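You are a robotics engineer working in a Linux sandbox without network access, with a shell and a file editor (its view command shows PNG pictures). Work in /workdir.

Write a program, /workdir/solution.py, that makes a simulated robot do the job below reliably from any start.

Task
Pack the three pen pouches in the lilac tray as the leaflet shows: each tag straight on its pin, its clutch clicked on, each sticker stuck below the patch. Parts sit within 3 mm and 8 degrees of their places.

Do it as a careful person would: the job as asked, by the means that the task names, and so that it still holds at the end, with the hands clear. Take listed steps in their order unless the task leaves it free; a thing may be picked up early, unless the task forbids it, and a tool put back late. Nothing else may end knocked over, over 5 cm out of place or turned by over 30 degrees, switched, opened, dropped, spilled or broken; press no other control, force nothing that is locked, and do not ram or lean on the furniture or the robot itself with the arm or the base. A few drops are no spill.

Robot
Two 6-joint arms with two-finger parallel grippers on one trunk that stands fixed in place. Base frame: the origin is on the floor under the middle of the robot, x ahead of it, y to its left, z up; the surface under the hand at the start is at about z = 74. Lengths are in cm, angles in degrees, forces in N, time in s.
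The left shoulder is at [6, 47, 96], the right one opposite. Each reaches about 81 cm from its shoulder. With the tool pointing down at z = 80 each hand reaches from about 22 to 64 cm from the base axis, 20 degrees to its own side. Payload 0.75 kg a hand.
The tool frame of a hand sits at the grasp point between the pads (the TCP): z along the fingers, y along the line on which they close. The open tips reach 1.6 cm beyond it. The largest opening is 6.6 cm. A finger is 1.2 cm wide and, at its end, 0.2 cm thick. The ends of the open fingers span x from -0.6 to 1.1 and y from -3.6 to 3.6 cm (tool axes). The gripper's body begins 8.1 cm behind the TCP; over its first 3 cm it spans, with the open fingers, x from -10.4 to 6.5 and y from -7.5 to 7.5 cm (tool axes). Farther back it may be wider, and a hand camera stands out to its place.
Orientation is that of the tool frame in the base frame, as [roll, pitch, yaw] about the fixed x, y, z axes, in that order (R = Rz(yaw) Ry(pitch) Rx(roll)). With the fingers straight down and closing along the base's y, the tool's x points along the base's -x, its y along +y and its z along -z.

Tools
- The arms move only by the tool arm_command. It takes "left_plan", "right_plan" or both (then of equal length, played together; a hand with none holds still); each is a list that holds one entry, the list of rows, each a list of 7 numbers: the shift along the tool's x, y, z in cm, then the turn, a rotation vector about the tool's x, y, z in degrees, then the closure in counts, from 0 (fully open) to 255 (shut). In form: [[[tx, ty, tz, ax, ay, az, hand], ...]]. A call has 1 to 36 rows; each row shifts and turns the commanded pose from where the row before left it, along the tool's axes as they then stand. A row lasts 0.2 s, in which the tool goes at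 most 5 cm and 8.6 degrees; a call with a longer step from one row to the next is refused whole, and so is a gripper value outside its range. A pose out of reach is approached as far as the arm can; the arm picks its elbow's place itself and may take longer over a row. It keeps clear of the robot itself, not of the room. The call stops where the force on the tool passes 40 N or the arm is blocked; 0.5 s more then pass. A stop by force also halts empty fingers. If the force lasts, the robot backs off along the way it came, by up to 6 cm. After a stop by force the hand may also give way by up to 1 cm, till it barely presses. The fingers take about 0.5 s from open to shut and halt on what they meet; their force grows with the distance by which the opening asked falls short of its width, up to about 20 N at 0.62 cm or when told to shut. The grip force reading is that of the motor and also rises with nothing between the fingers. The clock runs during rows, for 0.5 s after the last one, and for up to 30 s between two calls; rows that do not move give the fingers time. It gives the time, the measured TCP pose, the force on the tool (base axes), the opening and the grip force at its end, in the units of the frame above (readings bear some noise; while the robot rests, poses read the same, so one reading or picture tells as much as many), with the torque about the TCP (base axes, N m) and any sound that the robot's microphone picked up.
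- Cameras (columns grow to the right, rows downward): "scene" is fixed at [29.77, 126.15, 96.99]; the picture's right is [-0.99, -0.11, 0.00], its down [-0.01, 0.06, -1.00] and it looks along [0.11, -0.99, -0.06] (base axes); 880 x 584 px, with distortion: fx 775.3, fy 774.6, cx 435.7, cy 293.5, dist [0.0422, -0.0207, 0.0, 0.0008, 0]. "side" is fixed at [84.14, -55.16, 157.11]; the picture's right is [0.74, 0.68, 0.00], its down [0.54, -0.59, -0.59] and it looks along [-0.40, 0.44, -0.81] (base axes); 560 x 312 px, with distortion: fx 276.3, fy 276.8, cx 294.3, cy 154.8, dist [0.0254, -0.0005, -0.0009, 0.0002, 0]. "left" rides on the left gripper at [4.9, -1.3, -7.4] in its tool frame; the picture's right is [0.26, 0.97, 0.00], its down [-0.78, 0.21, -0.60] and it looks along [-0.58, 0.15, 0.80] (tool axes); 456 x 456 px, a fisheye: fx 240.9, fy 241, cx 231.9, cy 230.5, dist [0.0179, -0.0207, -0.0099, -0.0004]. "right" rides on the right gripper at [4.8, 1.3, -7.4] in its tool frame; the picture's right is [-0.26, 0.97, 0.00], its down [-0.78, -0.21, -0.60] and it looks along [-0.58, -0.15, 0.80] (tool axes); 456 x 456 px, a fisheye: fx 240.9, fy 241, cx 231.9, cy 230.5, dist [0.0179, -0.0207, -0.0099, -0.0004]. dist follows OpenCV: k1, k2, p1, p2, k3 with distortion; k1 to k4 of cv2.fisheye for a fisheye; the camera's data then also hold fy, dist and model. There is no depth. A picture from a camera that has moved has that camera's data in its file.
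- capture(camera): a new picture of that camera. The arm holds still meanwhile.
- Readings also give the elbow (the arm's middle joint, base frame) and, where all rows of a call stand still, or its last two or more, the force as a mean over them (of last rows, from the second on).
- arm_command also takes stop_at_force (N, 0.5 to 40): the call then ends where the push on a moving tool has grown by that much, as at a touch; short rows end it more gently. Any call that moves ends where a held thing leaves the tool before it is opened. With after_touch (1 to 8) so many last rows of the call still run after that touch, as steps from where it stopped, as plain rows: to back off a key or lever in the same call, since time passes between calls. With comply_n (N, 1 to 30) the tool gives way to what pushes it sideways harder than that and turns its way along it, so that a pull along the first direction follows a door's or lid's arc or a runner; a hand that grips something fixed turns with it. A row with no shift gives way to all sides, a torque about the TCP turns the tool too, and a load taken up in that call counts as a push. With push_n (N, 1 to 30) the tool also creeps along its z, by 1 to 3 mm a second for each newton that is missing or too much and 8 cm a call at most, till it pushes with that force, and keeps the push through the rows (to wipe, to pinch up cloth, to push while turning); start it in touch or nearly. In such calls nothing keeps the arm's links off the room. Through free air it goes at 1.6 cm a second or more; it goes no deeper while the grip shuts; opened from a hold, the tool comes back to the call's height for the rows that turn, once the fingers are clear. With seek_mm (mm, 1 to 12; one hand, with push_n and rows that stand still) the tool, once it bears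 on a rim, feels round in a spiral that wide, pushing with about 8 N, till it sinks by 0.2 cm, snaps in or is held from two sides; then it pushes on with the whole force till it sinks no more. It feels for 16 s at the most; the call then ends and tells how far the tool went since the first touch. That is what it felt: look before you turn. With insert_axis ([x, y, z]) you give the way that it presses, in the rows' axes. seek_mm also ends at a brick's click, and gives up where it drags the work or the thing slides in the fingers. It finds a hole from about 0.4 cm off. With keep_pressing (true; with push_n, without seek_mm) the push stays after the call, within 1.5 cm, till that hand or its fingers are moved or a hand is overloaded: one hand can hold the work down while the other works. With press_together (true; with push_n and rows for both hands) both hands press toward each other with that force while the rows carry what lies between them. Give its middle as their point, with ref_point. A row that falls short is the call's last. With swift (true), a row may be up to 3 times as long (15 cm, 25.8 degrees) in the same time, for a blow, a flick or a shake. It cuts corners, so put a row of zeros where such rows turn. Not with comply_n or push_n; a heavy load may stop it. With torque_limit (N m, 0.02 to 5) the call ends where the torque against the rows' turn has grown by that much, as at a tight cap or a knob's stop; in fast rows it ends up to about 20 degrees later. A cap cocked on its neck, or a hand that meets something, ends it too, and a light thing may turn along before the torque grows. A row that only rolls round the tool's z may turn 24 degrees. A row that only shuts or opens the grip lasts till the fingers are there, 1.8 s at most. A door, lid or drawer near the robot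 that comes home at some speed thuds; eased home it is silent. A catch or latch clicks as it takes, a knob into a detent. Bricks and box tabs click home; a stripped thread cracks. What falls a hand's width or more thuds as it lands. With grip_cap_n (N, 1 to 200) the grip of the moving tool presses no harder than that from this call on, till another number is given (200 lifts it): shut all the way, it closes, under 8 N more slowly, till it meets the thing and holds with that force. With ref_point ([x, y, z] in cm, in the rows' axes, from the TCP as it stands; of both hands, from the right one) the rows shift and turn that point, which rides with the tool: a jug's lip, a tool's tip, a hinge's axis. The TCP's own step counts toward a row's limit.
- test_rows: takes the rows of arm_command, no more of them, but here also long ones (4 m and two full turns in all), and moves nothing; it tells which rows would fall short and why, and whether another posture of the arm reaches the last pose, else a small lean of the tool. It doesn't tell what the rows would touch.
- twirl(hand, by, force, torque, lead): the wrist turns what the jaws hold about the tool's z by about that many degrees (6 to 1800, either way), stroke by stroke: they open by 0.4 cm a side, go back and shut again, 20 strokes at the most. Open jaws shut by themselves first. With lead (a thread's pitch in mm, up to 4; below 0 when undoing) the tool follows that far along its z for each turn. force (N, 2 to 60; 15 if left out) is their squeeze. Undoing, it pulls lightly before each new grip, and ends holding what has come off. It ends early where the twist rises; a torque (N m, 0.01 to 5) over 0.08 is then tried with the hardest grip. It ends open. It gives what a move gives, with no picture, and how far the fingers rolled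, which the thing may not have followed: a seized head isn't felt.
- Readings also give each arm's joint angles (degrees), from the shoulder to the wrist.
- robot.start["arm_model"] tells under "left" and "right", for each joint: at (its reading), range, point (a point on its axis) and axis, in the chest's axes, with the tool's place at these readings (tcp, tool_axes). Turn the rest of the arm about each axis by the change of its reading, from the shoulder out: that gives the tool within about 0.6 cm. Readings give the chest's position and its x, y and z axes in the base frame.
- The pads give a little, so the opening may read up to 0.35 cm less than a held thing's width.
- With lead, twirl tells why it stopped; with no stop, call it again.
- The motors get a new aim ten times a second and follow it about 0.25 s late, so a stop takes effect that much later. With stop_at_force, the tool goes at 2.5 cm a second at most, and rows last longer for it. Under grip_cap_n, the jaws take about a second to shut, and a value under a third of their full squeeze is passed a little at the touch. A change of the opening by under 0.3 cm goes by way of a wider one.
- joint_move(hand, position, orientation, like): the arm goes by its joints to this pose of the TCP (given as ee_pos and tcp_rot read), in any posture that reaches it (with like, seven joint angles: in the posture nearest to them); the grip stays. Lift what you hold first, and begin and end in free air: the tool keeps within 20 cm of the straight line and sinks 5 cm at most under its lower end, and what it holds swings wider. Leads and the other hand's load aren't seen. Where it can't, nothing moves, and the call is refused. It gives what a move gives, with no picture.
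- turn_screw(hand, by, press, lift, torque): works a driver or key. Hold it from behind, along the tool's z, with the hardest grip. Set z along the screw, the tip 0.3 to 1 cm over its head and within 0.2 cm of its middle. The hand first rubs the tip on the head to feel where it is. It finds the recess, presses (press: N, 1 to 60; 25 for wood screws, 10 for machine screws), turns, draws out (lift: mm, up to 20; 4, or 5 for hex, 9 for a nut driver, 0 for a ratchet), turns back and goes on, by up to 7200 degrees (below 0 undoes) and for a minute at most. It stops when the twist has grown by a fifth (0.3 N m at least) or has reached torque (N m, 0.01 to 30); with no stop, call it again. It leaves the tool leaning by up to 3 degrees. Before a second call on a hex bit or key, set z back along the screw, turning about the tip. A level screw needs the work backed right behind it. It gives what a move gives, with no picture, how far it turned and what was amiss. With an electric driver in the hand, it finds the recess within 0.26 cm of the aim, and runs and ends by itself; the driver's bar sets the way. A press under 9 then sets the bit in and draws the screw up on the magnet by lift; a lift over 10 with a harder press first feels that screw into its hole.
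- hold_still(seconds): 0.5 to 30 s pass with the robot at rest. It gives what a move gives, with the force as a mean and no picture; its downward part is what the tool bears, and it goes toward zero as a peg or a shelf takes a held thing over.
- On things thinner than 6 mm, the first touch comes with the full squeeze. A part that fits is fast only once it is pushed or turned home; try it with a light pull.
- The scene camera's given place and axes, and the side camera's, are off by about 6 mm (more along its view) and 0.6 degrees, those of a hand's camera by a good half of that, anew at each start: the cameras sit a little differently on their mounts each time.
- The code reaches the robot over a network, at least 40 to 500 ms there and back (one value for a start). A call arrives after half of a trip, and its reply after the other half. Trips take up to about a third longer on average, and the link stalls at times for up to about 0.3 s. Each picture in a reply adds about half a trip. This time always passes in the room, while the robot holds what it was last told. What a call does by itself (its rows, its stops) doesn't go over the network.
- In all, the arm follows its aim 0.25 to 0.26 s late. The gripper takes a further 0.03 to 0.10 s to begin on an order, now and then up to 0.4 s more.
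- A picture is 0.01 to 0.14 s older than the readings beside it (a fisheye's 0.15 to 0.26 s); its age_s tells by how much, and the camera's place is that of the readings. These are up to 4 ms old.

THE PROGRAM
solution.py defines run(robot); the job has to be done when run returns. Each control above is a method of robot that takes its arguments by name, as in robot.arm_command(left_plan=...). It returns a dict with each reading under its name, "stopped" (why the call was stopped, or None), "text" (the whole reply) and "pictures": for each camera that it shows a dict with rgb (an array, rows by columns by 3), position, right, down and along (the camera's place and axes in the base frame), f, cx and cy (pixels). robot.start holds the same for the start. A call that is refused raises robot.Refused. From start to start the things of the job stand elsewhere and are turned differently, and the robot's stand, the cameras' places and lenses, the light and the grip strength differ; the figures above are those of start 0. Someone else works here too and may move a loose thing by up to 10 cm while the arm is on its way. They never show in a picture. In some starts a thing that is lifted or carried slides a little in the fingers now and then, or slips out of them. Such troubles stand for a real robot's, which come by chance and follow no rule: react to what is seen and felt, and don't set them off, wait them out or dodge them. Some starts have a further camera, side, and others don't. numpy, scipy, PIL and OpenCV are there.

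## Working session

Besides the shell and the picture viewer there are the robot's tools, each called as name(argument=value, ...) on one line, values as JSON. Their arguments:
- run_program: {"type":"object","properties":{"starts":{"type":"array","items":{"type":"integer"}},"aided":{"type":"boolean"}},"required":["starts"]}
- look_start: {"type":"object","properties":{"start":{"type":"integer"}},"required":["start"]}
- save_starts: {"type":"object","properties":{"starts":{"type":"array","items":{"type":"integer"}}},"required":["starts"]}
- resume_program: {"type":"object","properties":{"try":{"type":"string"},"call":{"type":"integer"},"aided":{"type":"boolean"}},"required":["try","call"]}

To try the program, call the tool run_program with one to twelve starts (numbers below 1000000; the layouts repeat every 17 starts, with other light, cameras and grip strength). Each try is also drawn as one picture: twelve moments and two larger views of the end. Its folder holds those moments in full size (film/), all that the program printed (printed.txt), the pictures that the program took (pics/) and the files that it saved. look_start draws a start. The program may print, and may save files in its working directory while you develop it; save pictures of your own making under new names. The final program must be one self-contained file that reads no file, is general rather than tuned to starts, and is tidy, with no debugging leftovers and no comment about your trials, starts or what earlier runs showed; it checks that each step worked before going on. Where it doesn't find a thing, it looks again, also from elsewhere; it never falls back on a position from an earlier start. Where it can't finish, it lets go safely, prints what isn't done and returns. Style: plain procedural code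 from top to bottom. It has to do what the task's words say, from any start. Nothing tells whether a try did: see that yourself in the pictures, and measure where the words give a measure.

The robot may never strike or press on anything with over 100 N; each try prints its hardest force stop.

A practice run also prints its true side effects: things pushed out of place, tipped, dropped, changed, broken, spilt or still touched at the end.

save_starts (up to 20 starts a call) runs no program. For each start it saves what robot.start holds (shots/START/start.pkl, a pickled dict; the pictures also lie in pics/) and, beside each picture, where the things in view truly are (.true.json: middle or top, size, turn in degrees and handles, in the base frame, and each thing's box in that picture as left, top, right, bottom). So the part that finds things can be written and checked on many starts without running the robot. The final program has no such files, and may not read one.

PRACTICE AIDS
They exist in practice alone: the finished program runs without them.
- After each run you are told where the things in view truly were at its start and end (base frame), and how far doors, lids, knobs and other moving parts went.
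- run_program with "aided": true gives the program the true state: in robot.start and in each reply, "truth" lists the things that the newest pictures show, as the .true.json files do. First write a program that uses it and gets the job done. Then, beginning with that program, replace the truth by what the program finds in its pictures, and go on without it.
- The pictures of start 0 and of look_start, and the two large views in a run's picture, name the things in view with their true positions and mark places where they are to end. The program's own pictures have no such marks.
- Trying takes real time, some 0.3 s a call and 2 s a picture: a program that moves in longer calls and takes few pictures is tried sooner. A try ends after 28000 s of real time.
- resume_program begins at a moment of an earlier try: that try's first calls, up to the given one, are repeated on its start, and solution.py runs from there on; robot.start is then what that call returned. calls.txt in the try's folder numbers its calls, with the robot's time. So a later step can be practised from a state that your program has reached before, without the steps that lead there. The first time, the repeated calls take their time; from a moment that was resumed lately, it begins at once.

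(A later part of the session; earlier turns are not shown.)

```bash
cd /workdir; cat src/40_camera.py src/45_edges.py src/48_fingers.py src/49_room.py
```

```text
# ---------------------------------------------------------------- cameras

def stated_camera(picture):
    u, _, vt = np.linalg.svd(np.array([picture["right"], picture["down"], picture["along"]], float).T)
    return frame(picture["position"], u @ vt)


def develop(view, rgb):
    """Give a view its colours, freed of their cast by the grey of the fingers, and its images in linear light."""
    cast = (np.median(rgb[view.lens > view.clear], axis=0) + 4) / (1.09, 1, 0.88)
    view.rgb = np.float32(rgb * cast[1] / cast)
    red, green, blue = np.moveaxis(255 * (view.rgb / 255) ** 1.9, 2, 0).copy()
    view.grey, view.green, view.yellow = (red + green + blue) / 3, green, (red + green) / 2 - 3 * blue


def view_of(arm, picture):
    arm.q = sharpened(arm, arm.q, stated_camera(picture) @ inverse(arm.mount), 0.0002)
    view = SimpleNamespace(arm=arm, q=arm.q.copy(), pose=camera_pose(arm), tips=arm.tips, opening=arm.opening,
                           focal=np.array([picture["f"], picture["fy"]]),
                           centre=np.array([picture["cx"], picture["cy"]]), dist=picture["dist"])
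    rows, columns = np.indices(picture["rgb"].shape[:2])
    view.clear = np.float32(np.hypot(columns - view.centre[0], rows - view.centre[1]) < 1.02 * view.focal[0])
    view.clear[:3] = view.clear[-3:] = view.clear[:, :3] = view.clear[:, -3:] = 0
    view.lens = view.clear.copy()
    mask_fingers(view)
    develop(view, np.float32(picture["rgb"]))
    return view


def look(arm):
    return view_of(arm, arm.robot.capture(camera=arm.hand)["pictures"][arm.hand])


def altered(view, **changes):
    return SimpleNamespace(**{**vars(view), **changes})


def stretch(view, angle):
    k, square = view.dist, angle * angle
    return 1 + square * (k[0] + square * (k[1] + square * (k[2] + square * k[3])))


def project(view, points):
    """The pixels of world points; those beyond the lens's rim land far outside the picture."""
    local = (np.asarray(points, float) - view.pose[:3, 3]) @ view.pose[:3, :3]
    radius = np.hypot(local[..., :1], local[..., 1:2]) + 1e-9
    angle = np.arctan2(radius, local[..., 2:])
    return view.centre + view.focal * local[..., :2] / radius * np.where(angle < 1.2, angle * stretch(view, angle), 9)


def rays(view, pixels):
    flat = (np.asarray(pixels, float) - view.centre) / view.focal
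    radius = angle = np.linalg.norm(flat, axis=-1, keepdims=True) + 1e-9
    for _ in range(8):
        angle = radius / stretch(view, angle)
    return np.concatenate([flat / radius * np.sin(angle), np.cos(angle)], axis=-1) @ view.pose[:3, :3].T


def on_level(view, pixels, height):
    """Where the rays of these pixels meet a level plane."""
    along = rays(view, pixels)
    return view.pose[:3, 3] + along * (height - view.pose[2, 3]) / np.minimum(along[..., 2:], -0.02)


def sample(image, pixels):
    pixels = np.asarray(pixels, np.float32)
    grid = pixels if pixels.ndim == 3 else pixels.reshape(-1, 1, 2)
    return cv2.remap(image, grid, None, cv2.INTER_LINEAR).reshape(pixels.shape[:-1] + image.shape[2:])


def lattice(half_x, half_y, cell):
    x, y = np.meshgrid(*(np.arange(-round(half / cell), round(half / cell) + 1) * cell for half in (half_x, half_y)),
                       indexing="ij")
    return np.stack([x, y, 0 * x], axis=-1)


def plan_view(view, pose, half_x, half_y, cell):
    """The picture laid flat on the x-y plane of a pose: its colours, where they count, and the places."""
    places = apply(pose, lattice(half_x, half_y, cell))
    pixels = project(view, places)
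    return sample(view.rgb, pixels), sample(view.clear, pixels) > 0.9, places


def blurred(image, width):
    return cv2.GaussianBlur(image.astype(np.float32), (0, 0), width)


# ---------------------------------------------------------------- fitting outlines

def outline(corners, spacing, sign=1):
    """Rows of point and direction along a closed line; the side to the left is the brighter for sign 1."""
    corners = np.asarray(corners, float)
    loop = np.vstack([corners, corners[:1]])
    length = np.r_[0, np.cumsum(np.linalg.norm(np.diff(loop, axis=0), axis=1))]
    count = max(8, round(length[-1] / spacing))
    marks = (np.arange(count) + 0.5) * length[-1] / count
    behind, points, ahead = (np.stack([np.interp(marks + lead, length, column) for column in loop.T], axis=1)
                             for lead in (-0.02, 0, 0.02))
    return np.hstack([points, sign * (ahead - behind) / np.linalg.norm(ahead - behind, axis=1, keepdims=True)])


def circle(x, y, z, radius):
    angles = np.linspace(0, 2 * np.pi, 72, endpoint=False)
    return np.stack([x + radius * np.cos(angles), y + radius * np.sin(angles), z + 0 * angles], axis=1)


def oblong(x, y, z, half_x, half_y, radius):
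    """A rectangle with round corners, counter-clockwise."""
    points = circle(0, 0, 0, radius)
    signs = np.repeat([(1, 1, 0), (-1, 1, 0), (-1, -1, 0), (1, -1, 0)], 18, axis=0)
    return points + signs * (half_x - radius, half_y - radius, 0) + (x, y, z)


def find_edges(view, image, pose, edges, reach, least):
    """For each model edge: the nearest fitting step in the image, its normal, and whether there is one."""
    points = apply(pose, edges[:, :3])
    pixels = project(view, points)
    along = project(view, points + 0.01 * edges[:, 3:] @ pose[:3, :3].T) - pixels
    normals = np.stack([along[:, 1], -along[:, 0]], axis=1) / (np.linalg.norm(along, axis=1, keepdims=True) + 1e-12)
    steps = np.arange(-reach - 1.5, reach + 1.51, 0.5)
    profile = sample(image, pixels[:, None] + steps[:, None] * normals[:, None])
    rise, steps = profile[:, 4:] - profile[:, :-4], steps[2:-2]
    peaks = (rise[:, 1:-1] >= rise[:, :-2]) & (rise[:, 1:-1] > rise[:, 2:])
    best = np.argmax(rise[:, 1:-1] * peaks * np.exp(-0.7 * (steps[1:-1] / reach) ** 2), axis=1)
    rows = np.arange(len(edges))
    before, top, after = (rise[rows, best + k] for k in range(3))
    offsets = steps[best + 1] + np.clip(0.25 * (after - before) / np.maximum(2 * top - before - after, 1e-6), -0.25, 0.25)
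    targets = pixels + offsets[:, None] * normals
    visible = sample(view.clear, pixels) > 0.9
    return targets, normals, visible & peaks[rows, best] & (top > least), visible


def fit_outline(view, image, pose, edges, spread, reaches=(6, 3, 2), least=10):
    """Lay a model's edges on those of an image.

    spread says how far the pose may be off along and about its own axes.  The answer holds the pose,
    its covariance, the share of edges in view, the share of those found in place and their mean miss.
    """
    spread, six = np.asarray(spread, float) + 1e-6, np.zeros(6)
    for reach in reaches:
        targets, normals, found, visible = find_edges(view, image, pose @ twist(six), edges, reach, least)
        for softness in (reach / 2, reach / 3, reach / 5):
            misses = [np.sum((project(view, apply(pose @ twist(six + step), edges[:, :3])) - targets) * normals, axis=1)
                      for step in np.vstack([np.zeros(6), np.eye(6) * 1e-4])]
            slope = (np.array(misses[1:]) - misses[0]).T / 1e-4
            weights = found / (1 + (misses[0] / softness) ** 2) ** 2 / 0.5 ** 2
            covariance = np.linalg.inv((slope.T * weights) @ slope + np.diag(spread ** -2))
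            six -= covariance @ ((slope.T * weights) @ misses[0] + six / spread ** 2)
    good = found & (np.abs(misses[0]) < 0.9)
    return SimpleNamespace(pose=pose @ twist(six), covariance=covariance, seen=visible.mean(),
                           share=good.sum() / max(visible.sum(), 1), good=good, visible=visible,
                           miss=np.where(found, np.minimum(np.abs(misses[0]), 2), 2)[visible].sum() / max(visible.sum(), 1))


def seek_outline(view, image, pose, edges, reach, yaws=(0,), cell=0.06, step=20):
    """Slide a flat model over the x-y plane of a pose: the best poses first, each with its share of edges."""
    rim = int(np.abs(edges[:, :2]).max() * 1.42 / cell) + 1
    half = np.round(np.broadcast_to(reach, 2) / cell).astype(int)
    pixels = project(view, apply(pose, lattice(*(half + rim) * cell, cell)))
    slopes = np.array(np.gradient(blurred(sample(image, pixels), 1.2))) * 3 * (sample(view.clear, pixels) > 0.9)
    slopes /= np.hypot(step, np.hypot(*slopes))
    scores = []
    for yaw in yaws:
        kernels = np.zeros((2, 2 * rim + 1, 2 * rim + 1), np.float32)
        i, j, _ = np.round(edges[:, :3] @ about_z(yaw).T / cell).astype(int).T + rim
        for kernel, normal in zip(kernels, (edges[:, 3:] @ about_z(yaw + np.pi / 2).T).T):
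            np.add.at(kernel, (i, j), normal / len(edges))
        scores.append(sum(cv2.matchTemplate(np.float32(slope), kernel, cv2.TM_CCORR) for slope, kernel in zip(slopes, kernels)))
    best = np.max(scores, axis=0)
    peaks = np.argwhere((best == cv2.dilate(best, np.ones((rim, rim)))) & (best > 0.1))
    found = [(best[i, j], pose @ level([*(np.array([i, j]) - half) * cell, 0], yaws[np.argmax([s[i, j] for s in scores])]))
             for i, j in peaks]
    return sorted(found, key=lambda each: -each[0])


def silhouette(view, pose, hull, spacing, sign=1):
    """The outline of a convex body as this view sees it; the body is the brighter side for sign 1."""
    local = apply(inverse(view.pose) @ pose, hull)
    order = cv2.convexHull(np.float32(local[:, :2] / np.maximum(local[:, 2:], 0.5)), clockwise=True, returnPoints=False)
    return outline(hull[order[:, 0]], spacing, sign)


# ---------------------------------------------------------------- fingers

FULL_OPENING = 6.6
# Cross-sections of a finger from its tip back: z, far and near x, inner and outer y.
FINGER_SECTIONS = np.array([(0, -0.49, 0.49, -0.02, 0.17), (-3.5, -1.75, 1.19, 0.33, 1.71),
                            (-5.2, -2.3, 2.0, 0.5, 3.6), (-6.5, -2.7, 2.7, 0.6, 4.0), (-9.7, -2.7, 2.7, 0.8, 4.0)])


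def finger_corners(opening):
    """The corners of both fingers' cross-sections in the fingertips' frame: finger, section, corner."""
    return np.array([[[(x, side * (opening / 2 + y), z) for x in (far, near) for y in (inner, outer)]
                      for z, far, near, inner, outer in FINGER_SECTIONS] for side in (1, -1)])


def finger_edges(opening):
    rows = []
    for side, (tip, middle, *_) in zip((1, -1), finger_corners(opening)):
        for a, b, first, last in ((middle[0], tip[0], 0, 0.9), (tip[0], tip[2], 0.2, 0.8), (tip[3], middle[3], 0.07, 0.7)):
            rows += [np.r_[a + part * (b - a), side * (b - a)] for part in np.linspace(first, last, 12)]
    return np.array(rows)


def mask_out(view, points, margin=2):
    """Mark what lies behind the convex hull of some world points as hidden."""
    local = (points - view.pose[:3, 3]) @ view.pose[:3, :3]
    local[:, 2] = np.maximum(local[:, 2], 0.3 * np.hypot(local[:, 0], local[:, 1]))
    hull = cv2.convexHull((local[:, :2] / local[:, 2:]).astype(np.float32))[:, 0]
    hull = np.vstack([np.linspace(a, b, 12) for a, b in zip(hull, np.roll(hull, -1, axis=0))])
    angle = np.arctan(np.linalg.norm(hull, axis=1, keepdims=True)) + 1e-9
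    pixels = np.int32(np.round(view.centre + view.focal * hull / np.tan(angle) * angle * stretch(view, angle)))
    cv2.fillPoly(view.clear, [pixels], 0)
    cv2.polylines(view.clear, [pixels], True, 0, 2 * margin + 1)


def mask_fingers(view):
    tip = view.pose @ view.tips
    for sections in finger_corners(view.opening):
        for pair in zip(sections[:-1], sections[1:]):
            mask_out(view, apply(tip, np.vstack(pair)))


def locate_fingers(arm, views):
    """Measure where the open fingertips lie before the hand's camera."""
    guess = inverse(arm.mount @ twist(arm.errors[MOUNT])) @ frame(FINGERTIP)
    shifts = []
    for view in views:
        bare = altered(view, pose=np.eye(4), clear=view.lens)
        fit = fit_outline(bare, view.grey, guess, finger_edges(FULL_OPENING), [0.5] * 3 + [0.003] * 3, (12, 8, 4, 2))
        if fit.share > 0.75:
            shifts.append(six_of(inverse(guess) @ fit.pose))
    arm.tips = guess @ twist(np.median(shifts, axis=0) if shifts else np.zeros(6))
    arm.fingers_seen = bool(shifts)


# ---------------------------------------------------------------- keeping clear

TABLE, BOARD, RAIL, POCKET_FLOOR = -2.5, -1.6, -0.4, -1.2      # heights over the tray's top
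WORK_AREA = np.array([(-19, -50), (22, 50)])                   # the part of the table on which things may lie
LEAFLET_FOOT, LEAFLET_LEAN, SIDE_WALL = 17.0, 30 * DEG, -53.0
SAFE_HEIGHT = 6.5                                              # nothing on the table reaches up to here
TRAY_HALF = (9.8, 12.3)
# The tray's pocket floors, ribs, sides and ends: middle of the top and half sizes.
TRAY_PARTS = ([((0, 0, POCKET_FLOOR), TRAY_HALF)] + [((0, y, 0), (9.8, 1.25)) for y in (4, -4)]
              + [((0, y, 0), (9.8, 0.8)) for y in (11.5, -11.5)] + [((x, 0, 0), (0.7, 12.3)) for x in (9.1, -9.1)])
# Points on the gripper's body, its motor, its camera and the wrist, in the fingertips' frame.
BODY_POINTS = np.vstack([[(x, y, z) for x in np.linspace(-10.75, 6.15, 9) for y in np.linspace(-7.5, 7.5, 8) for z in (-9.7, -12.7)],
                         [(x, y, z) for x, z in ((-12.5, -13.5), (6.2, -8.2), (3, -7.5), (5, -22), (-5, -22))
                          for y in (-3.2, -1.6, 0, 1.6, 3.2)]])


# The front and the top of the robot's own plate from a shoulder, and balls (middle and radius) that must stay off it.
PLATE = np.array([12.0, -12.5])
HAND_BALLS = np.array([(x, side * y, z, radius) for side in (1, -1) for x, y, z, radius in
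                       ((0, 3, -3.5, 1), (0, 3, -6.5, 3.8), (0, 3, -12, 5.2), (1, 6, -8, 1), (6, 0, -9, 1.5))])


def block(pose, half):
    """An obstacle: all that lies under a rectangle in the x-y plane of a pose."""
    return SimpleNamespace(top=pose[2, 3], half=np.array([*half, 0]), into=inverse(pose))


def blocks_of(job, things):
    """The table, the board, the tray, the rails and these things as obstacles."""
    blocks = [block(level((0, 0, TABLE)), (999, 999)), block(level((-0.8, 0, BOARD)), (12, 39))] + job.rails
    blocks += [block(job.tray @ frame(place), half) for place, half in TRAY_PARTS]
    for thing in things:
        pose = level(thing.pose[:3, 3]) if thing.kind is CLUTCH else thing.pose
        blocks += [block(pose @ frame(place), half) for place, half in thing.kind.parts]
    return blocks


def heights(blocks, points):
    """The height of the topmost obstacle at each point."""
    return np.max([np.where((np.abs(apply(each.into, points)) < each.half)[..., :2].all(axis=-1), each.top, TABLE)
                   for each in blocks], axis=0)


def clearance(blocks, points):
    """How far points stay from some obstacles."""
    least = 99
    for each in blocks:
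        local = apply(each.into, points)
        local[:, :2] = np.abs(local[:, :2])
        least = min(least, (local - each.half).max(axis=1).min())
    return least


def finger_points(opening):
    corners = finger_corners(opening)
    return np.vstack([np.linspace(corners[:, k], corners[:, k + 1], count).reshape(-1, 3) for k, count in enumerate((9, 3, 3))])


def from_plate(job, points):
    """How far points lie before and above the front edge of the robot's plate."""
    arm = job.arms["right"]
    return (points - apply(arm.base, arm.shoulder))[..., [0, 2]] - PLATE


def is_behind_plate(job, eyes, place):
    """Whether the robot's plate hides a place from cameras."""
    (back, up), (ahead, down) = from_plate(job, eyes).T, from_plate(job, place)
    return (back < 0.5) & (up * ahead - down * back < 1.5 * (ahead - back))


def leaflet_foot(job, y):
    """How near the leaflet's foot may come: it stands about square to the tray, beyond all that has been seen on the table."""
    seen_x, seen_y = np.transpose(job.before_leaflet)
    return np.maximum(LEAFLET_FOOT, (seen_x + 1.5 - 0.27 * np.abs(y[:, None] - seen_y)).max(axis=1))


def body_clearance(job, blocks, tip):
    """How far the gripper's body stays from obstacles, the leaning leaflet, the wall at the table's end and the robot's plate."""
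    points = apply(tip, BODY_POINTS)
    x, y, z = points.T
    wall = min(SIDE_WALL, apply(job.arms["right"].base, job.arms["right"].shoulder)[1] - 15)
    plate = np.linalg.norm(np.maximum(from_plate(job, apply(tip, HAND_BALLS[:, :3])), 0), axis=1) - HAND_BALLS[:, 3] - 0.5
    return min(clearance(blocks, points), (leaflet_foot(job, y) + (z - TABLE) * np.tan(LEAFLET_LEAN) - x).min() + 1,
               (y - wall).min(), plate.min())


def is_clear(job, arm, tip, margin):
    """Whether the hand, with what it carries, keeps a margin all round at this pose."""
    blocks = blocks_of(job, job.things)
    return (clearance(blocks, apply(tip, np.vstack([finger_points(arm.opening), *arm.load]))) > margin
            and body_clearance(job, blocks, tip) > margin)


def travel(job, arm, tip):
    """Go up, across and down to a pose in free air, with the other arm out of the way."""
    if job.working not in (arm, None):
        park(job, job.working)
    job.working, here = arm, frame(place_of(arm), arm.meant)
    if apart(here, tip) < 9 and np.linalg.norm(turn_between(here, tip)) < 20 * DEG:
        corners = [raised(pose, max(here[2, 3], tip[2, 3] + 0.5) - pose[2, 3]) for pose in (here, tip)]
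        if all(is_clear(job, arm, frame(place, arm.meant), 0.8) for place in np.linspace(*np.array(corners)[:, :3, 3], 5)):
            return go(arm, *corners, tip, step=2)
    points = np.vstack([BODY_POINTS, finger_points(arm.opening), *arm.load])
    lifts = [max(0, SAFE_HEIGHT + 0.5 - apply(pose, points)[:, 2].min()) for pose in (here, tip)]
    ways = []
    for more, draw in ((0, 0), (2, 0), (5, 0), (10, 0), (6, 7), (14, 14)):
        corners = [shifted(pose, about_z(heading(arm, pose[:3, 3])) @ (-draw, 0, lift + more)) for pose, lift in zip((here, tip), lifts)]
        across = [tip_pose(arm, q) for q in np.linspace(*joints_for(arm, np.array(corners)), 14)[1:-1]]
        room = min(min(apply(pose, points)[:, 2].min() - SAFE_HEIGHT, body_clearance(job, [], pose)) for pose in across)
        ways.append((room, [raised(here, lifts[0]), *corners, raised(tip, lifts[1]), tip]))
        if room > 0:
            break
    return go(arm, *max(ways, key=lambda way: way[0])[1])


def park(job, arm):
    job.working = None
    travel(job, arm, pointing(apply(arm.base, arm.shoulder + (22, 0, 2))))
    job.working = None


def look_at(job, place, distance, swing=0):
    """A picture of a place, from open fingertips that point at it from about that far away."""
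    options = []
    for arm, turn, pitch, more in product(job.arms.values(), (0, -30, 30), range(0, 56, 11), (0, 4, 8, 14, 22)):
        tip = backed(pointing(place, heading(arm, place) + (turn + swing) * DEG, pitch * DEG), distance + more)
        hidden = is_behind_plate(job, (tip @ inverse(arm.tips))[:3, 3], place)
        options.append((strain(arm, tip) + (pitch / 25) ** 2 + abs(turn) / 40 + more / 3 + (arm is not job.working) + 20 * hidden, arm, tip))
    options.sort(key=lambda option: option[0])
    _, arm, tip = next((option for option in options if is_clear(job, *option[1:], 3)), options[0])
    travel(job, arm, tip)
    if arm.closure:
        set_fingers(arm, FULL_OPENING)
    return look(arm)


def viewpoint(job, arm, tip, marks, lift):
    """A pose near tip, turned like it and higher by lift or more, from which the hand's camera sees the marks."""
    view = altered(arm.view, pose=inverse(arm.tips), tips=arm.tips, opening=arm.opening, clear=arm.view.lens.copy())
    mask_fingers(view)
    for points in arm.load:
        mask_out(view, points)
    shifts = np.array(list(product((0, -2, 2, -4, 4, -6), (0, -2, 2, -4, 4), (0, 1.5, 3, 5, 8))))
    poses = np.array([shifted(tip, shift + (0, 0, lift)) for shift in shifts])
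    hidden = np.array([np.mean(sample(view.clear, project(view, apply(inverse(pose), marks))) < 0.9) for pose in poses])
    hidden += 1.0 * is_behind_plate(job, (poses @ inverse(arm.tips))[:, :3, 3], marks.mean(axis=0))
    costs = np.linalg.norm(shifts, axis=1) / 4 + 15 * hidden + strain(arm, poses) / 2
    return next((pose for pose in poses[np.argsort(costs)] if is_clear(job, arm, pose, 1.2)), raised(tip, lift + 5))
```

```bash
cd /workdir; cat src/50_tray.py src/60_things.py; cat tools/wrap.py
```

```text
# ---------------------------------------------------------------- the tray and the arms' calibration

TRAY_HOLES = np.array([(1.8 * k, y, 0) for y in (4, -4) for k in range(-4, 5)])
HOLE_EDGES = np.vstack([outline(circle(*hole, 0.425), 0.33, -1) for hole in TRAY_HOLES])
TRAY_EDGES = np.vstack([HOLE_EDGES, outline(oblong(0, 0, 0, *TRAY_HALF, 1.2), 0.8)])


def search_tray(view, near, reach):
    """The pose at which the two rows of dark holes fit best within reach of a place, or None."""
    cell = 0.12
    rgb, valid, places = plan_view(view, level(near), reach + 10, reach + 10, cell)
    light = np.log(rgb.mean(axis=2) + 10)
    dark = np.clip(blurred(light, 0.6 / cell) - blurred(light, 0.25 / cell), -0.05, 0.1) * valid
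    dark *= blurred(rgb[..., 2] - rgb[..., 1], 0.8 / cell) > -8
    dark = blurred(dark, 0.15 / cell)
    between = np.array([(1.8 * k + 0.9, y, 0) for y in (4, -4) for k in range(-4, 4)])
    beyond = np.array([(x, y, 0) for x in (9, -9) for y in (4, -4)])
    marks = np.vstack([TRAY_HOLES, between, beyond])
    signs = np.repeat([1, -1, -1], [len(TRAY_HOLES), len(between), len(beyond)])
    size, rim, best = len(dark), round(10 / cell), (0, None)
    for yaw in np.arange(-10, 10.1, 2) * DEG:
        for scale in (0.9, 0.95, 1, 1.05, 1.1):
            offsets = np.round(scale * marks @ about_z(yaw).T / cell).astype(int).clip(-rim, rim) + rim
            score = sum(sign * dark[i:size - 2 * rim + i, j:size - 2 * rim + j] for sign, (i, j, _) in zip(signs, offsets))
            i, j = np.unravel_index(np.argmax(score), score.shape)
            if score[i, j] > best[0]:
                eye = view.pose[:3, 3]
                best = score[i, j], level(eye + (places[i + rim, j + rim] - eye) / scale, yaw)
    return best[1]


def fit_tray(view, guess):
    """The tray's pose near a guess, if both its holes and its rim are found there."""
    spread, fits = [1, 1, 1, 0.08, 0.08, 0.08], []
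    for slip in (0, -1.8, 1.8, -3.6, 3.6):
        fit = fit_outline(view, view.grey, guess @ frame((slip, 0, 0)), HOLE_EDGES, spread, (4, 3, 2))
        fits.append(fit_outline(view, view.grey, fit.pose, TRAY_EDGES, spread, (4, 2, 2)))
    fit = max(fits, key=lambda fit: fit.good.sum())
    rim = slice(len(HOLE_EDGES), None)
    return fit if fit.seen > 0.55 and fit.share > 0.7 and fit.good[rim].sum() > 0.7 * fit.visible[rim].sum() > 20 else None


def add_sighting(view, fit):
    doubt = 4 * fit.covariance + np.diag([0.03] * 3 + [0.07 * DEG] * 3) ** 2
    view.arm.sightings.append((view.q, inverse(view.pose) @ fit.pose, np.linalg.inv(np.linalg.cholesky(doubt))))
    refit(view.arm)
    view.pose = camera_pose(view.arm, view.q)


def refit(arm):
    """Choose the arm's errors so that its views agree on where the tray and its own fingertips are."""
    def misses(errors):
        fingers = ((arm.mount @ twist(errors[MOUNT]) @ arm.tips)[:3, 3] - FINGERTIP) / 0.04
        return np.concatenate([errors / ERROR_SPREAD, fingers * arm.fingers_seen]
                              + [weight @ six_of(camera_pose(arm, q, errors) @ seen) for q, seen, weight in arm.sightings])

    arm.errors = least_squares(misses, arm.errors, loss="soft_l1", f_scale=2, x_scale=ERROR_SPREAD, max_nfev=15).x
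    if not arm.fingers_seen:
        arm.tips = inverse(arm.mount @ twist(arm.errors[MOUNT])) @ frame(FINGERTIP)


def find_tray(job):
    """Look over the table till the tray is seen, and put the world's origin on it."""
    arm = job.arms["right"]
    for place in np.array([(0, 0, 0), (-2, -16, 0), (-2, 14, 0), (6, -8, 0), (-10, 0, 0)]):
        travel(job, arm, backed(pointing(place, heading(arm, place) / 2, 25 * DEG), 18))
        view = look(arm)
        guess = search_tray(view, place, 18)
        fit = None if guess is None else fit_tray(view, guess)
        if fit:
            for each in job.arms.values():
                each.base = shifted(each.base, -fit.pose[:3, 3] * (1, 1, 0))
            return True
    return False


def calibrate(job, arm, count=8):
    """Look at the tray from postures that differ as much as they can."""
    choices, views = [], []
    for yaw, pitch, roll in product(range(-75, 76, 25), range(0, 61, 15), (-20, 0, 20)):
        axes = pointing(ORIGIN, yaw * DEG, pitch * DEG) @ frame(rotation=about_x(roll * DEG))
        for distance in range(11, 40, 2):
            tip = backed(axes, distance)
            if tip[2, 3] > 9 and strain(arm, tip) < 2:
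                choices.append((tip, distance))
                break
    nearest = min(distance for _, distance in choices)
    tips = [tip for tip, distance in choices if distance <= nearest + 7]
    joints = np.array([joints_for(arm, tip) for tip in tips]) * (2, 2, 2, 1, 1, 0.5)
    gaps = -np.linalg.norm(joints - joints.mean(axis=0), axis=1)
    for attempt in range(2 * count):
        pick = np.argmax(gaps)
        spans = np.linalg.norm(joints - joints[pick], axis=1)
        gaps = np.minimum(gaps, spans) if attempt else spans
        travel(job, arm, tips[pick])
        view = look(arm)
        guess = search_tray(view, ORIGIN, 6) if len(arm.sightings) < 4 else np.eye(4)
        fit = None if guess is None else fit_tray(view, guess)
        if fit:
            add_sighting(view, fit)
        views.append(view)
        if len(arm.sightings) >= count:
            break
    locate_fingers(arm, views)
    refit(arm)
    return len(arm.sightings) >= 3


# ---------------------------------------------------------------- the things' shapes

# A pouch's, tag's or sticker's frame lies in the middle of its top, with x toward the pin or the hole.
# A clutch's frame lies in its middle, with z toward its dome.
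POCKETS = {"red": -8.0, "blue": 0.0, "black": 8.0}
POUCH_HALF, POUCH_HEIGHT, PIN_HEIGHT = (8.25, 2.6), 3.2, 0.92
PIN_AT, PATCH_AT, STICKER_AT = 6.2, -0.4, -5.1
HOLE_AT, TAG_THICKNESS, STICKER_THICKNESS = 1.28, 0.1, 0.3
FOOT = np.array([0, 0, -0.65])

POUCH_HULL = np.vstack([oblong(0, 0, z, POUCH_HALF[0] - inset, POUCH_HALF[1] - inset, 1.5 - inset)[1::3]
                        for inset, drop in ((0.7, 0), (0.43, 0.05), (0.2, 0.2), (0.05, 0.43), (0, 0.7))
                        for z in (-drop, drop - POUCH_HEIGHT)])
TAG_HULL = np.vstack([oblong(0, 0, z, 2.73, 2.43, 0.9)[1::3] for z in (0, -TAG_THICKNESS)])
STICKER_HULL = np.vstack([circle(0, 0, z, 1.7)[::2] for z in (-0.03, -STICKER_THICKNESS)])
CLUTCH_HULL = np.vstack([circle(*FOOT, 0.75)] + [circle(0, 0, 0.65 - 0.2 * part ** 2, 0.75 * part) for part in (0.3, 0.6, 0.8, 1)])


def free_arcs(discs, spacing, sign, holes=()):
    """The outline of a union of discs, without what lies in the holes."""
    rows = np.vstack([outline(circle(x, y, 0, radius), spacing, sign) for x, y, radius in discs])
    for x, y, radius in (*discs, *holes):
        rows = rows[np.hypot(rows[:, 0] - x, rows[:, 1] - y) > radius - 0.01]
    return rows


def both_edges(lines, half_width):
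    """The two edges of dark lines."""
    across = half_width * lines[:, 3:] @ about_z(np.pi / 2).T
    return np.vstack([np.hstack([lines[:, :3] + sign * across, sign * lines[:, 3:]]) for sign in (1, -1)])


def leaf_lines():
    """The lines round a tag's four leaves."""
    leaf = np.vstack([(1.2, 0.56, 0), circle(2.03, 1.09, 0, 0.52)[np.r_[54:72, 0:18]],
                      circle(1.53, 1.75, 0, 0.52)[np.r_[70:72, 0:35]], (0.86, 1.15, 0)])
    lines = np.vstack([outline(leaf * (sx, sy, 1), 0.2, sx * sy) for sx in (1, -1) for sy in (1, -1)])
    return lines[np.hypot(lines[:, 0], lines[:, 1]) > 1.8]


PATCH_EDGES = outline(oblong(PATCH_AT, 0, 0, 1.75, 1.75, 0.02), 0.2)
DISC_EDGES = free_arcs([(0, 0, 1.58)], 0.14, -1)
MOON, MOON_BITE = (0.22, 0.06, 0.73), (0.42, -0.28, 0.62)
TAG_PRINT = np.vstack([free_arcs([(0, 0, 1.6)], 0.14, -1, [(HOLE_AT, 0, 0.45)]),
                       free_arcs([MOON], 0.12, 1, [(*MOON_BITE[:2], 0.72)]),
                       [row for row in free_arcs([MOON_BITE], 0.12, -1) if np.hypot(*(row[:2] - MOON[:2])) < 0.6]])
TAG_EDGES = np.vstack([both_edges(leaf_lines(), 0.05), TAG_PRINT])
HUB_EDGES = free_arcs([(0, 0, 0.92)], 0.14, 1)
STICKER_RINGS = np.vstack([HUB_EDGES, free_arcs([(0, 0, 1.56)], 0.14, -1)])


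# ---------------------------------------------------------------- seeing the things

def fit_patch(view, guess, reach=1.0, tilt=0.005):
    """A pouch's pose from its white patch alone."""
    seeds = seek_outline(view, view.green, guess, PATCH_EDGES, reach, np.arange(-8, 9, 4) * DEG)
    fits = [fit_outline(view, view.green, seed, PATCH_EDGES, [0.5, 0.5, 0.5, tilt, tilt, 0.1], (5, 3, 2, 2)) for _, seed in seeds[:2]]
    fits = [fit for fit in fits if fit.share > 0.7 and fit.seen * fit.share > 0.5]
    return max(fits, key=lambda fit: fit.good.sum()).pose if fits else None


def top_colours(view, pose):
    """The colours that show of a pouch's top beside its patch, and those of the patch."""
    return [np.vstack([rgb[valid] for rgb, valid, _ in (plan_view(view, pose @ frame((x, 0, 0)), *half, 0.2) for x in places)])
            for places, half in (((4.5, -4.9), (2.5, 1.7)), ((PATCH_AT,), (1.5, 1.5)))]


def headline_contrast(view, pose):
    """How much darker than its surroundings the arched headline looks that a patch bears on the pin's side."""
    across = np.linspace(-1.2, 1.2, 25)
    arches = [np.stack([PATCH_AT + along - 0.1 * across ** 2, across, 0 * across], axis=1) for along in (0.68, 1.0, 1.32)]
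    pixels = project(view, apply(pose, arches))
    below, line, above = np.log(sample(view.green, pixels) + 5)
    valid = sample(view.clear, pixels).min(axis=0) > 0.9
    return ((below + above) / 2 - line)[valid].sum() / max(valid.sum(), 1)


def fit_whole_pouch(view, seed, turns):
    """A pouch's pose round a patch; the body's outline and the patch's headline tell which way it lies."""
    spread = [0.5, 0.5, 0.8, 0.15, 0.1, 0.1]
    patch = fit_outline(view, view.green, seed, PATCH_EDGES, spread, (4, 3, 2))
    if patch.share < 0.6 or patch.seen < 0.6:
        return None
    fits = []
    for turn in turns:
        pose = patch.pose @ level((PATCH_AT, 0, 0), turn * DEG) @ frame((-PATCH_AT, 0, 0))
        headline = headline_contrast(view, pose)
        for reaches in ((5, 3), (3, 2)):
            edges = np.vstack([PATCH_EDGES, silhouette(view, pose, POUCH_HULL, 0.3, -1)])
            fit = fit_outline(view, view.green, pose, edges, spread, reaches, 5)
            pose = fit.pose
        fits.append((fit.good.sum() + 100 * headline, fit))
    fit, body = max(fits, key=lambda each: each[0])[1], slice(len(PATCH_EDGES), None)
    top, white = top_colours(view, fit.pose)
    sound = (fit.good[:len(PATCH_EDGES)].mean() > 0.5 and fit.good[body].sum() > 0.5 * fit.visible[body].sum() > 25
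             and len(top) > 400 and len(white) > 60 and np.median(top[:, 1]) < 0.6 * np.percentile(white[:, 1], 75))
    return fit.pose if sound and tilt_of(fit.pose) < 40 * DEG else None


def see_pouch(job, view, guess, turns=(0, 180)):
    seeds = seek_outline(view, view.green, guess, PATCH_EDGES, 2.5, np.arange(-20, 21, 5) * DEG, 0.08)
    return fit_whole_pouch(view, seeds[0][1], turns) if seeds else None


def colour_of(view, pose):
    """A pouch's colour, from the least glaring parts of its top held against the white of its patch."""
    top, white = top_colours(view, pose)
    red, _, blue = (np.median(top[np.argsort(top[:, 1])[:len(top) // 2]], axis=0) + 15) / np.percentile(white, 75, axis=0)
    return "red" if red > 1.35 * blue else "blue" if blue > 1.35 * red else "black"


def see_tag(job, view, guess):
    fits = []
    for _, seed in seek_outline(view, view.grey, guess, TAG_PRINT, 1.5, np.arange(-42, 43, 6) * DEG)[:1]:
        for _ in range(2):
            rough = fit_outline(view, view.grey, seed, TAG_PRINT, [0.5, 0.5, 0.6, 0.2, 0.25, 0.15], (6, 4, 2), 5)
            seeds = seek_outline(view, view.grey, rough.pose, TAG_EDGES, 0.2, np.arange(-9, 10, 3) * DEG)
            seed = seeds[0][1] if seeds else rough.pose
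            fits.append(fit_outline(view, view.grey, seed, TAG_EDGES, [0.3, 0.3, 0.3, 0.1, 0.1, 0.1], (4, 2, 2), 5))
            seed = fits[-1].pose
    fits = [fit for fit in fits if fit.share > 0.72 and fit.seen > 0.55]
    return min(fits, key=lambda fit: fit.miss).pose if fits else None


def spokes_of(view, pose):
    """The eightfold pattern in the brightness round a sticker's middle: a complex number for its strength and its turn."""
    angles = np.arange(360) * DEG
    rings = np.multiply.outer(np.linspace(0.35, 0.62, 5), np.stack([np.cos(angles), np.sin(angles), 0 * angles], axis=1))
    pixels = project(view, apply(pose, rings))
    light, valid = np.log(sample(view.grey, pixels) + 5).mean(axis=0), sample(view.clear, pixels).min(axis=0) > 0.9
    light = (light - light[valid].sum() / max(valid.sum(), 1)) * valid
    return -light @ np.exp(8j * angles) / (np.linalg.norm(light) * np.sqrt(180) + 1e-9)


def see_sticker(job, view, guess):
    """A sticker's pose; its eight spokes give the turn nearest to the guess.  Under glare only its rim shows."""
    for _, seed in seek_outline(view, view.grey, guess, STICKER_RINGS, 1.5)[:2]:
        fit = fit_outline(view, view.grey, seed, STICKER_RINGS, [0.5, 0.5, 0.5, 0.1, 0.1, 0], (4, 3, 2, 2), 5)
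        if fit.share > 0.75 and fit.seen > 0.6:
            return fit.pose @ level(ORIGIN, np.angle(spokes_of(view, fit.pose)) / 8)
    rim = silhouette(view, guess, STICKER_HULL, 0.14)
    for _, seed in seek_outline(view, view.grey, guess, rim, 1.0)[:1]:
        fit = fit_outline(view, view.grey, seed, rim, [0.5, 0.5, 0.2, 0.02, 0.02, 0], (4, 3, 2))
        glare = plan_view(view, fit.pose, 1, 1, 0.1)[0].mean(axis=2)
        if fit.share > 0.55 and fit.seen > 0.6 and np.median(glare) > 215:
            return fit.pose
    return None


def fit_clutch(view, pose, spread, rounds=((8, 4), (3, 2))):
    bare = altered(view, clear=view.lens)
    for reaches in rounds:
        fit = fit_outline(bare, view.yellow, pose, silhouette(view, pose, CLUTCH_HULL, 0.08), spread, reaches, 1.5)
        pose = fit.pose
    return fit


def clutch_pose(place, tilt, yaw=0.0):
    """A clutch whose dome is tipped from upright by tilt toward the heading yaw."""
    return frame(place, about_z(yaw) @ about_y(tilt))


def yellow_contours(view):
    """The outlines of yellow areas, by several standards."""
    red, green, blue = np.moveaxis(blurred(view.rgb, 0.8) + 1, 2, 0)
    for limit in (0.38, 0.54, 0.26):
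        mask = np.uint8((blue < limit * green) & (green > 0.64 * red) & (green < 1.35 * red) & (green > 35) & (view.lens > 0))
        yield from cv2.findContours(cv2.morphologyEx(mask, cv2.MORPH_CLOSE, np.ones((3, 3))), cv2.RETR_EXTERNAL, cv2.CHAIN_APPROX_NONE)[0]


def yellow_blobs(job, view):
    """The middles of the yellow things of a clutch's size."""
    places, ground = [], blocks_of(job, []) + [block(pouch.pose, POUCH_HALF) for pouch in things_of(job, POUCH)]
    floors = sorted({each.top for each in ground}, reverse=True)
    for contour in yellow_contours(view):
        moments = cv2.moments(cv2.convexHull(contour))
        if moments["m00"] < 15 or cv2.contourArea(contour) < 0.6 * moments["m00"]:
            continue
        middle = np.array([moments["m10"], moments["m01"]]) / moments["m00"]
        options = np.array([on_level(view, middle, floor + 0.7) for floor in floors])
        place = options[np.argmin(np.abs(heights(ground, options) - floors) > 0.05)]
        width = view.focal[0] * 1.65 / np.linalg.norm(place - view.pose[:3, 3])
        sides = np.array(cv2.minAreaRect(contour)[1]) + 1
        if (0.6 * width < sides.min() and sides.max() < 1.6 * width and sample(view.clear, middle) > 0.9 and rays(view, middle)[2] < -0.35
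                and all(np.linalg.norm(place - other) > 1.2 for other in places)):
            places.append(place)
    return places


def hole_contrast(view, pose):
    """How much darker the middle of a clutch's foot looks than the ring round it."""
    middle, ring = (sample(view.grey, project(view, apply(pose, circle(*FOOT, radius)))) for radius in (0.08, 0.47))
    return 1 - middle.mean() / (np.percentile(ring, 25) + 1)


def rim_contrast(view, pose):
    """How much the brightness changes where a clutch's side meets the end that faces the camera."""
    eye = apply(inverse(pose), view.pose[:3, 3])
    rim, inward = (0.45, -1) if eye[2] > 0 else (FOOT[2], 1)
    near = circle(0, 0, 0, 1) @ eye > 0.7 * np.hypot(*eye[:2])
    end, side = (np.log(sample(view.green, project(view, apply(pose, points[near]))) + 3)
                 for points in (circle(0, 0, rim + 0.08 * (eye[2] > 0), 0.55), circle(0, 0, rim + 0.25 * inward, 0.75)))
    return min(abs(np.median(end - side)), 0.8)


def see_clutch(job, view, guess):
    """A clutch's pose near a guess: upright, upside down or on its side."""
    places = [place for place in yellow_blobs(job, view) if np.linalg.norm(place - guess[:3, 3]) < 3]
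    if not places:
        return None
    place, options = min(places, key=lambda place: np.linalg.norm(place - guess[:3, 3])), []
    for tilt, yaw in [(0, 0), (180, 0)] + [(90, yaw) for yaw in range(0, 360, 30)]:
        middle = on_level(view, project(view, place), place[2] + (0.05 if tilt == 90 else -0.05))
        spread = [0.01, 0.3, 0.3, 0.25, 0.01, 0] if tilt == 90 else [0.3, 0.3, 0.01, 0.01, 0.01, 0]
        fit = fit_clutch(view, clutch_pose(middle, tilt * DEG, yaw * DEG), spread)
        sight = view.pose[:3, 3] - middle
        facing, hole = -fit.pose[:3, 2] @ sight / np.linalg.norm(sight), hole_contrast(view, fit.pose)
        evidence = 0 if facing < 0.3 else 0.5 if hole < 0.25 else -0.5
        options.append((fit.miss + evidence - 0.3 * rim_contrast(view, fit.pose) - 0.05 * (fit.pose[:3, 2] @ guess[:3, 2] > 0.8), fit))
    fit = min(options, key=lambda option: option[0])[1]
    return fit.pose if fit.share > 0.45 else None


def spot_discs(job, view, reach):
    """The tags and stickers that a picture shows on rails, on the board, on the table or on pouches."""
    eye, pouches, fits = view.pose[:3, 3], things_of(job, POUCH), []
    for (height, handicap), kind in product(((RAIL + 0.15, 0), (BOARD - 0.3, 0.06), (2.1, 0)), DISCS):
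        seeds = seek_outline(view, view.grey, level((*eye[:2], height)), DISC_EDGES if kind is TAG else HUB_EDGES, reach, cell=0.12)
        for score, seed in seeds[:12]:
            if score < 0.4 or height > 0 and not any(apart(pouch.pose, seed) < 10 for pouch in pouches):
                continue
            if kind is TAG:
                seed = next((pose for _, pose in seek_outline(view, view.grey, seed, TAG_PRINT, 0.3, np.arange(0, 360, 10) * DEG)), seed)
            for tilt, reaches in ((0.06, (3, 2)), (0.4, (5, 3, 2))):
                fit = fit_outline(view, view.grey, seed, TAG_PRINT if kind is TAG else STICKER_RINGS,
                                  [0.5, 0.5, 0.4, tilt, tilt, 0.15 * (kind is TAG)], reaches, 5)
                least = 0.88 if kind is TAG else 0.95 - 0.3 * min(0.7, abs(spokes_of(view, fit.pose)))
                if fit.share > least and fit.seen > 0.7:
                    fits.append((fit.miss + handicap + tilt / 3, kind, fit.pose))
    found = []
    for _, kind, pose in sorted(fits, key=lambda fit: fit[0]):
        pixel, sight = project(view, pose[:3, 3]), np.linspace(pose[:3, 3], eye, 40)
        if (all(np.hypot(*(on_level(view, pixel, other[2, 3]) - other[:3, 3])[:2]) > 1.5 for _, other in found)
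                and (heights(blocks_of(job, pouches), sight) - sight[:, 2]).max() < 1.3):
            found.append((kind, pose))
    return found


def spot_things(job, view):
    """The kind and pose of everything that a picture shows on the table."""
    eye = view.pose[:3, 3]
    reach = min(28, 1.5 * eye[2] + 3)
    found = [(CLUTCH, level(place)) for place in yellow_blobs(job, view)] + spot_discs(job, view, reach)
    for score, seed in seek_outline(view, view.green, level((*eye[:2], 1.4)), PATCH_EDGES, reach, np.arange(0, 90, 10) * DEG, 0.14)[:6]:
        if score > 0.4:
            found.append((POUCH, fit_whole_pouch(view, seed, (0, 90, 180, 270))))
    return [(kind, pose) for kind, pose in found if pose is not None and TABLE - 1 < pose[2, 3] < 6
            and (WORK_AREA[0] - 3 < pose[:2, 3]).all() and (pose[:2, 3] < WORK_AREA[1] + 3).all()
            and np.hypot(*(pose[:2, 3] - eye[:2])) < 1.3 * reach]


"""Development wrapper: logs what core does, and saves the job so that a try can be resumed."""
from dev import *
import io,time,traceback,os
class Abort(Exception): pass
class W: limit=900;forgets=8;robot=None;log=[];states={};replies={};job=None;lines=[];C=None;truth=None
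class Robot:
    def __init__(s,r,n): s.r=r;s.n=n;s.start=r.start;s.Refused=r.Refused
    def __getattr__(s,name):
        f=getattr(s.r,name)
        def g(**k):
            if s.n>=W.limit or W.forgets<=0: raise Abort
            s.n+=1;r=f(**k)
            if name=='capture': W.truth=truth(r) if 'truth' in r else None
            else:
                W.replies[s.n]={k:v for k,v in r.items() if k not in('pictures','truth','text')};W.replies[s.n]['who']=[f.name for f in traceback.extract_stack()[-7:-2]]
                h='left' if 'left_plan' in k else 'right';W.replies[s.n]['hand']=h
                if W.job:
                    a=copy.copy(W.job.arms[h]);take_readings(a,r);W.replies[s.n]['tip']=np.round(place_of(a),2)
                if r['stopped'] or r.get('heard'): say('  !!',(r['stopped'] or '')[:75],r.get('heard'),W.replies[s.n]['who'][-3:])
            return r
        return g
def say(*a):
    W.lines.append(f'{W.robot.n} '+' '.join(str(x) for x in a))
class P(pickle.Pickler):
    def persistent_id(s,o):
        if o is W.robot: return 'robot'
        for k in KINDS:
            if o is k: return k.name
        if isinstance(o,SimpleNamespace) and hasattr(o,'grey'): return ('view',{k:v for k,v in vars(o).items() if k in('focal','centre','dist')})
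class U(pickle.Unpickler):
    def persistent_load(s,p):
        if p=='robot': return W.robot
        if p[0]=='view':
            v=SimpleNamespace(**p[1]);v.rgb=np.zeros((456,456,3));v.clear=np.zeros((456,456));return unstrip(v)
        return {k.name:k for k in KINDS}[p]
def dumps(o): b=io.BytesIO();P(b).dump(o);return b.getvalue()
def loads(b): return U(io.BytesIO(b)).load()
def hand(T): return f"y{np.arctan2(-T[0,1],T[1,1])/DEG:.0f}p{np.arctan2(-T[2,0],-T[2,2])/DEG:.0f}"
def pose(T): return None if T is None else f"({T[0,3]:.2f},{T[1,3]:.2f},{T[2,3]:.2f} y{yaw_of(T)/DEG:.0f} t{tilt_of(T)/DEG:.0f})"
def true_of(kind,T):
    if not W.truth or T is None or W.C is None: return ''
    c=[t for t in W.truth if kind.name in t['name'] and 'leaflet' not in t['name']]
    if not c: return ''
    t=min(c,key=lambda t:np.linalg.norm(t['centre']-W.C-T[:3,3]));x=t['centre']-W.C
    return f"T({x[0]:.1f},{x[1]:.1f},{x[2]:.1f} y{wrapped((t['yaw']+90)*DEG)/DEG:.0f} t{t['tilt']})"
def hook(name,after=None,before=None):
    f=getattr(core,name,None)
    if f is None: return
    def g(*a,**k):
        x=before(*a,**k) if before else None
        r=f(*a,**k)
        if after: after(r,x,*a,**k)
        return r
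    setattr(core,name,g)
def on_look(v,x,arm):
    names=[f.name for f in traceback.extract_stack()[:-2] if f.name not in('g','look_at')]
    if W.C is None and W.truth:
        t=[t for t in W.truth if 'tray' in t['name']]
        if t: W.C=np.array([*t[0]['centre'][:2],76.5])
    W.log.append((names[-1],strip(v),dict(call=W.robot.n,truth=W.truth,C=W.C,job=dumps(SimpleNamespace(tray=W.job.tray,rails=W.job.rails,things=W.job.things,arms=None)))))
def keep(job,kind): W.states[W.robot.n]=dumps((job,kind,W.C))
def install():
    hook('new_job',lambda r,x,robot:setattr(W,'job',r))
    hook('look',on_look)
    hook('calibrate',lambda r,x,job,arm:say('cal',arm.hand,len(arm.sightings),np.round(arm.errors[:9]/DEG,1),arm.fingers_seen))
    hook('search',lambda r,x,job,kinds:say('search',' '.join(f"{t.colour or t.kind.name[0]}({t.pose[0,3]:.0f},{t.pose[1,3]:.0f})" for t in job.things if t.kind in kinds)))
    hook('next_move',lambda m,x,job,kind:say('MOVE',kind.name,*((m.arm.hand,f'{m.cost:.0f}',pose(m.start),hand(m.start@m.grip),'>',m.colour or pose(m.end),hand(m.end@m.grip)) if m else ('none',))),keep)
    hook('find_again',lambda r,x,job,m:say(' seen',f'v{len(W.log)-1}',r,pose(m.thing.pose),true_of(m.thing.kind,m.thing.pose)))
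    hook('pick',lambda r,x,job,m:say(' picked',pose(None if r is None else m.grip@r),m.arm.opening))
    hook('see_held',lambda r,x,job,v,kind,held,*a,**k:say(' held',f'v{len(W.log)-1}','UNSEEN' if r is held else pose(inverse(held)@r),pose(v.pose@v.tips@r),true_of(kind,v.pose@v.tips@r)))
    hook('sight_pouch',lambda r,x,job,v,p:say(' patch',r is not None and pose(p.pose)))
    hook('sight_tray',lambda r,x,job,v:say(' tray',r is not None and pose(job.tray)))
    hook('home_in',lambda r,x,arm,goal,point=ORIGIN,*a,**k:say(' home',r,np.round(place_of(arm,point)-goal,2),f'{W.robot.n-x}c drag {arm.drag:.1f}'),lambda *a,**k:W.robot.n)
    hook('lower',lambda r,x,job,m,held,goal,*a:say(' lowered',r,np.round(place_of(m.arm,apply(held,m.thing.kind.lead))-apply(goal,m.thing.kind.lead),2),m.arm.force))
    hook('check',lambda r,x,job,t,c,*a:say(' CHECK',f'v{len(W.log)-1}',t.kind.name,c,t.home==c,pose(inverse(goal_of(job,t.kind,c))@t.pose),true_of(t.kind,t.pose)))
    hook('straighten',None,lambda job,t:say('MOVE straighten none',t.home))
    hook('review',None,lambda job,k:(keep(job,STICKER),say('MOVE review none')))
    hook('reach_down',lambda r,x,job,m,tip:say(' reached',r,np.round(place_of(m.arm)-tip[:3,3],2),f'F {m.arm.force[2]-m.arm.drag:.1f}'))
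    hook('forget',lambda r,x,job,t,p:(say(' FORGET',t.kind.name),setattr(W,'forgets',W.forgets-1)))
def main(robot,resume=None,kinds=None,then=None,limit=900):
    """resume: {start's chest/arm signature is not needed}: (run, call)"""
    W.limit=limit;t0=time.time();W.robot=Robot(robot,resume[1] if resume else 0);install()
    try:
        if resume:
            job,kind,W.C=loads(pickle.load(open(f'/workdir/runs/{resume[0]}/states.pkl','rb'))[resume[1]]);W.job=job
            for a in job.arms.values(): a.heard=""
            if not hasattr(job,"before_leaflet"): job.before_leaflet=[t.pose[:2,3] for t in job.things]
            if then: then(job)
            else:
                for k in kinds or KINDS[KINDS.index(kind):]: core.do_step(job,k)
        else: core.run(W.robot)
    except Abort: say('ABORT');print('aborted')
    except BaseException: say(traceback.format_exc());print(traceback.format_exc()[-900:])
    finally:
        pickle.dump(W.log,open('log.pkl','wb'));pickle.dump(W.states,open('states.pkl','wb'));pickle.dump(W.replies,open('replies.pkl','wb'))
        open('trace.txt','w').write('\n'.join(W.lines)+'\n')
        print('calls',W.robot.n,'views',len(W.log),'real',round(time.time()-t0),'cpu',round(time.process_time()),'home',sum(1 for t in W.job.things if t.home))
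```

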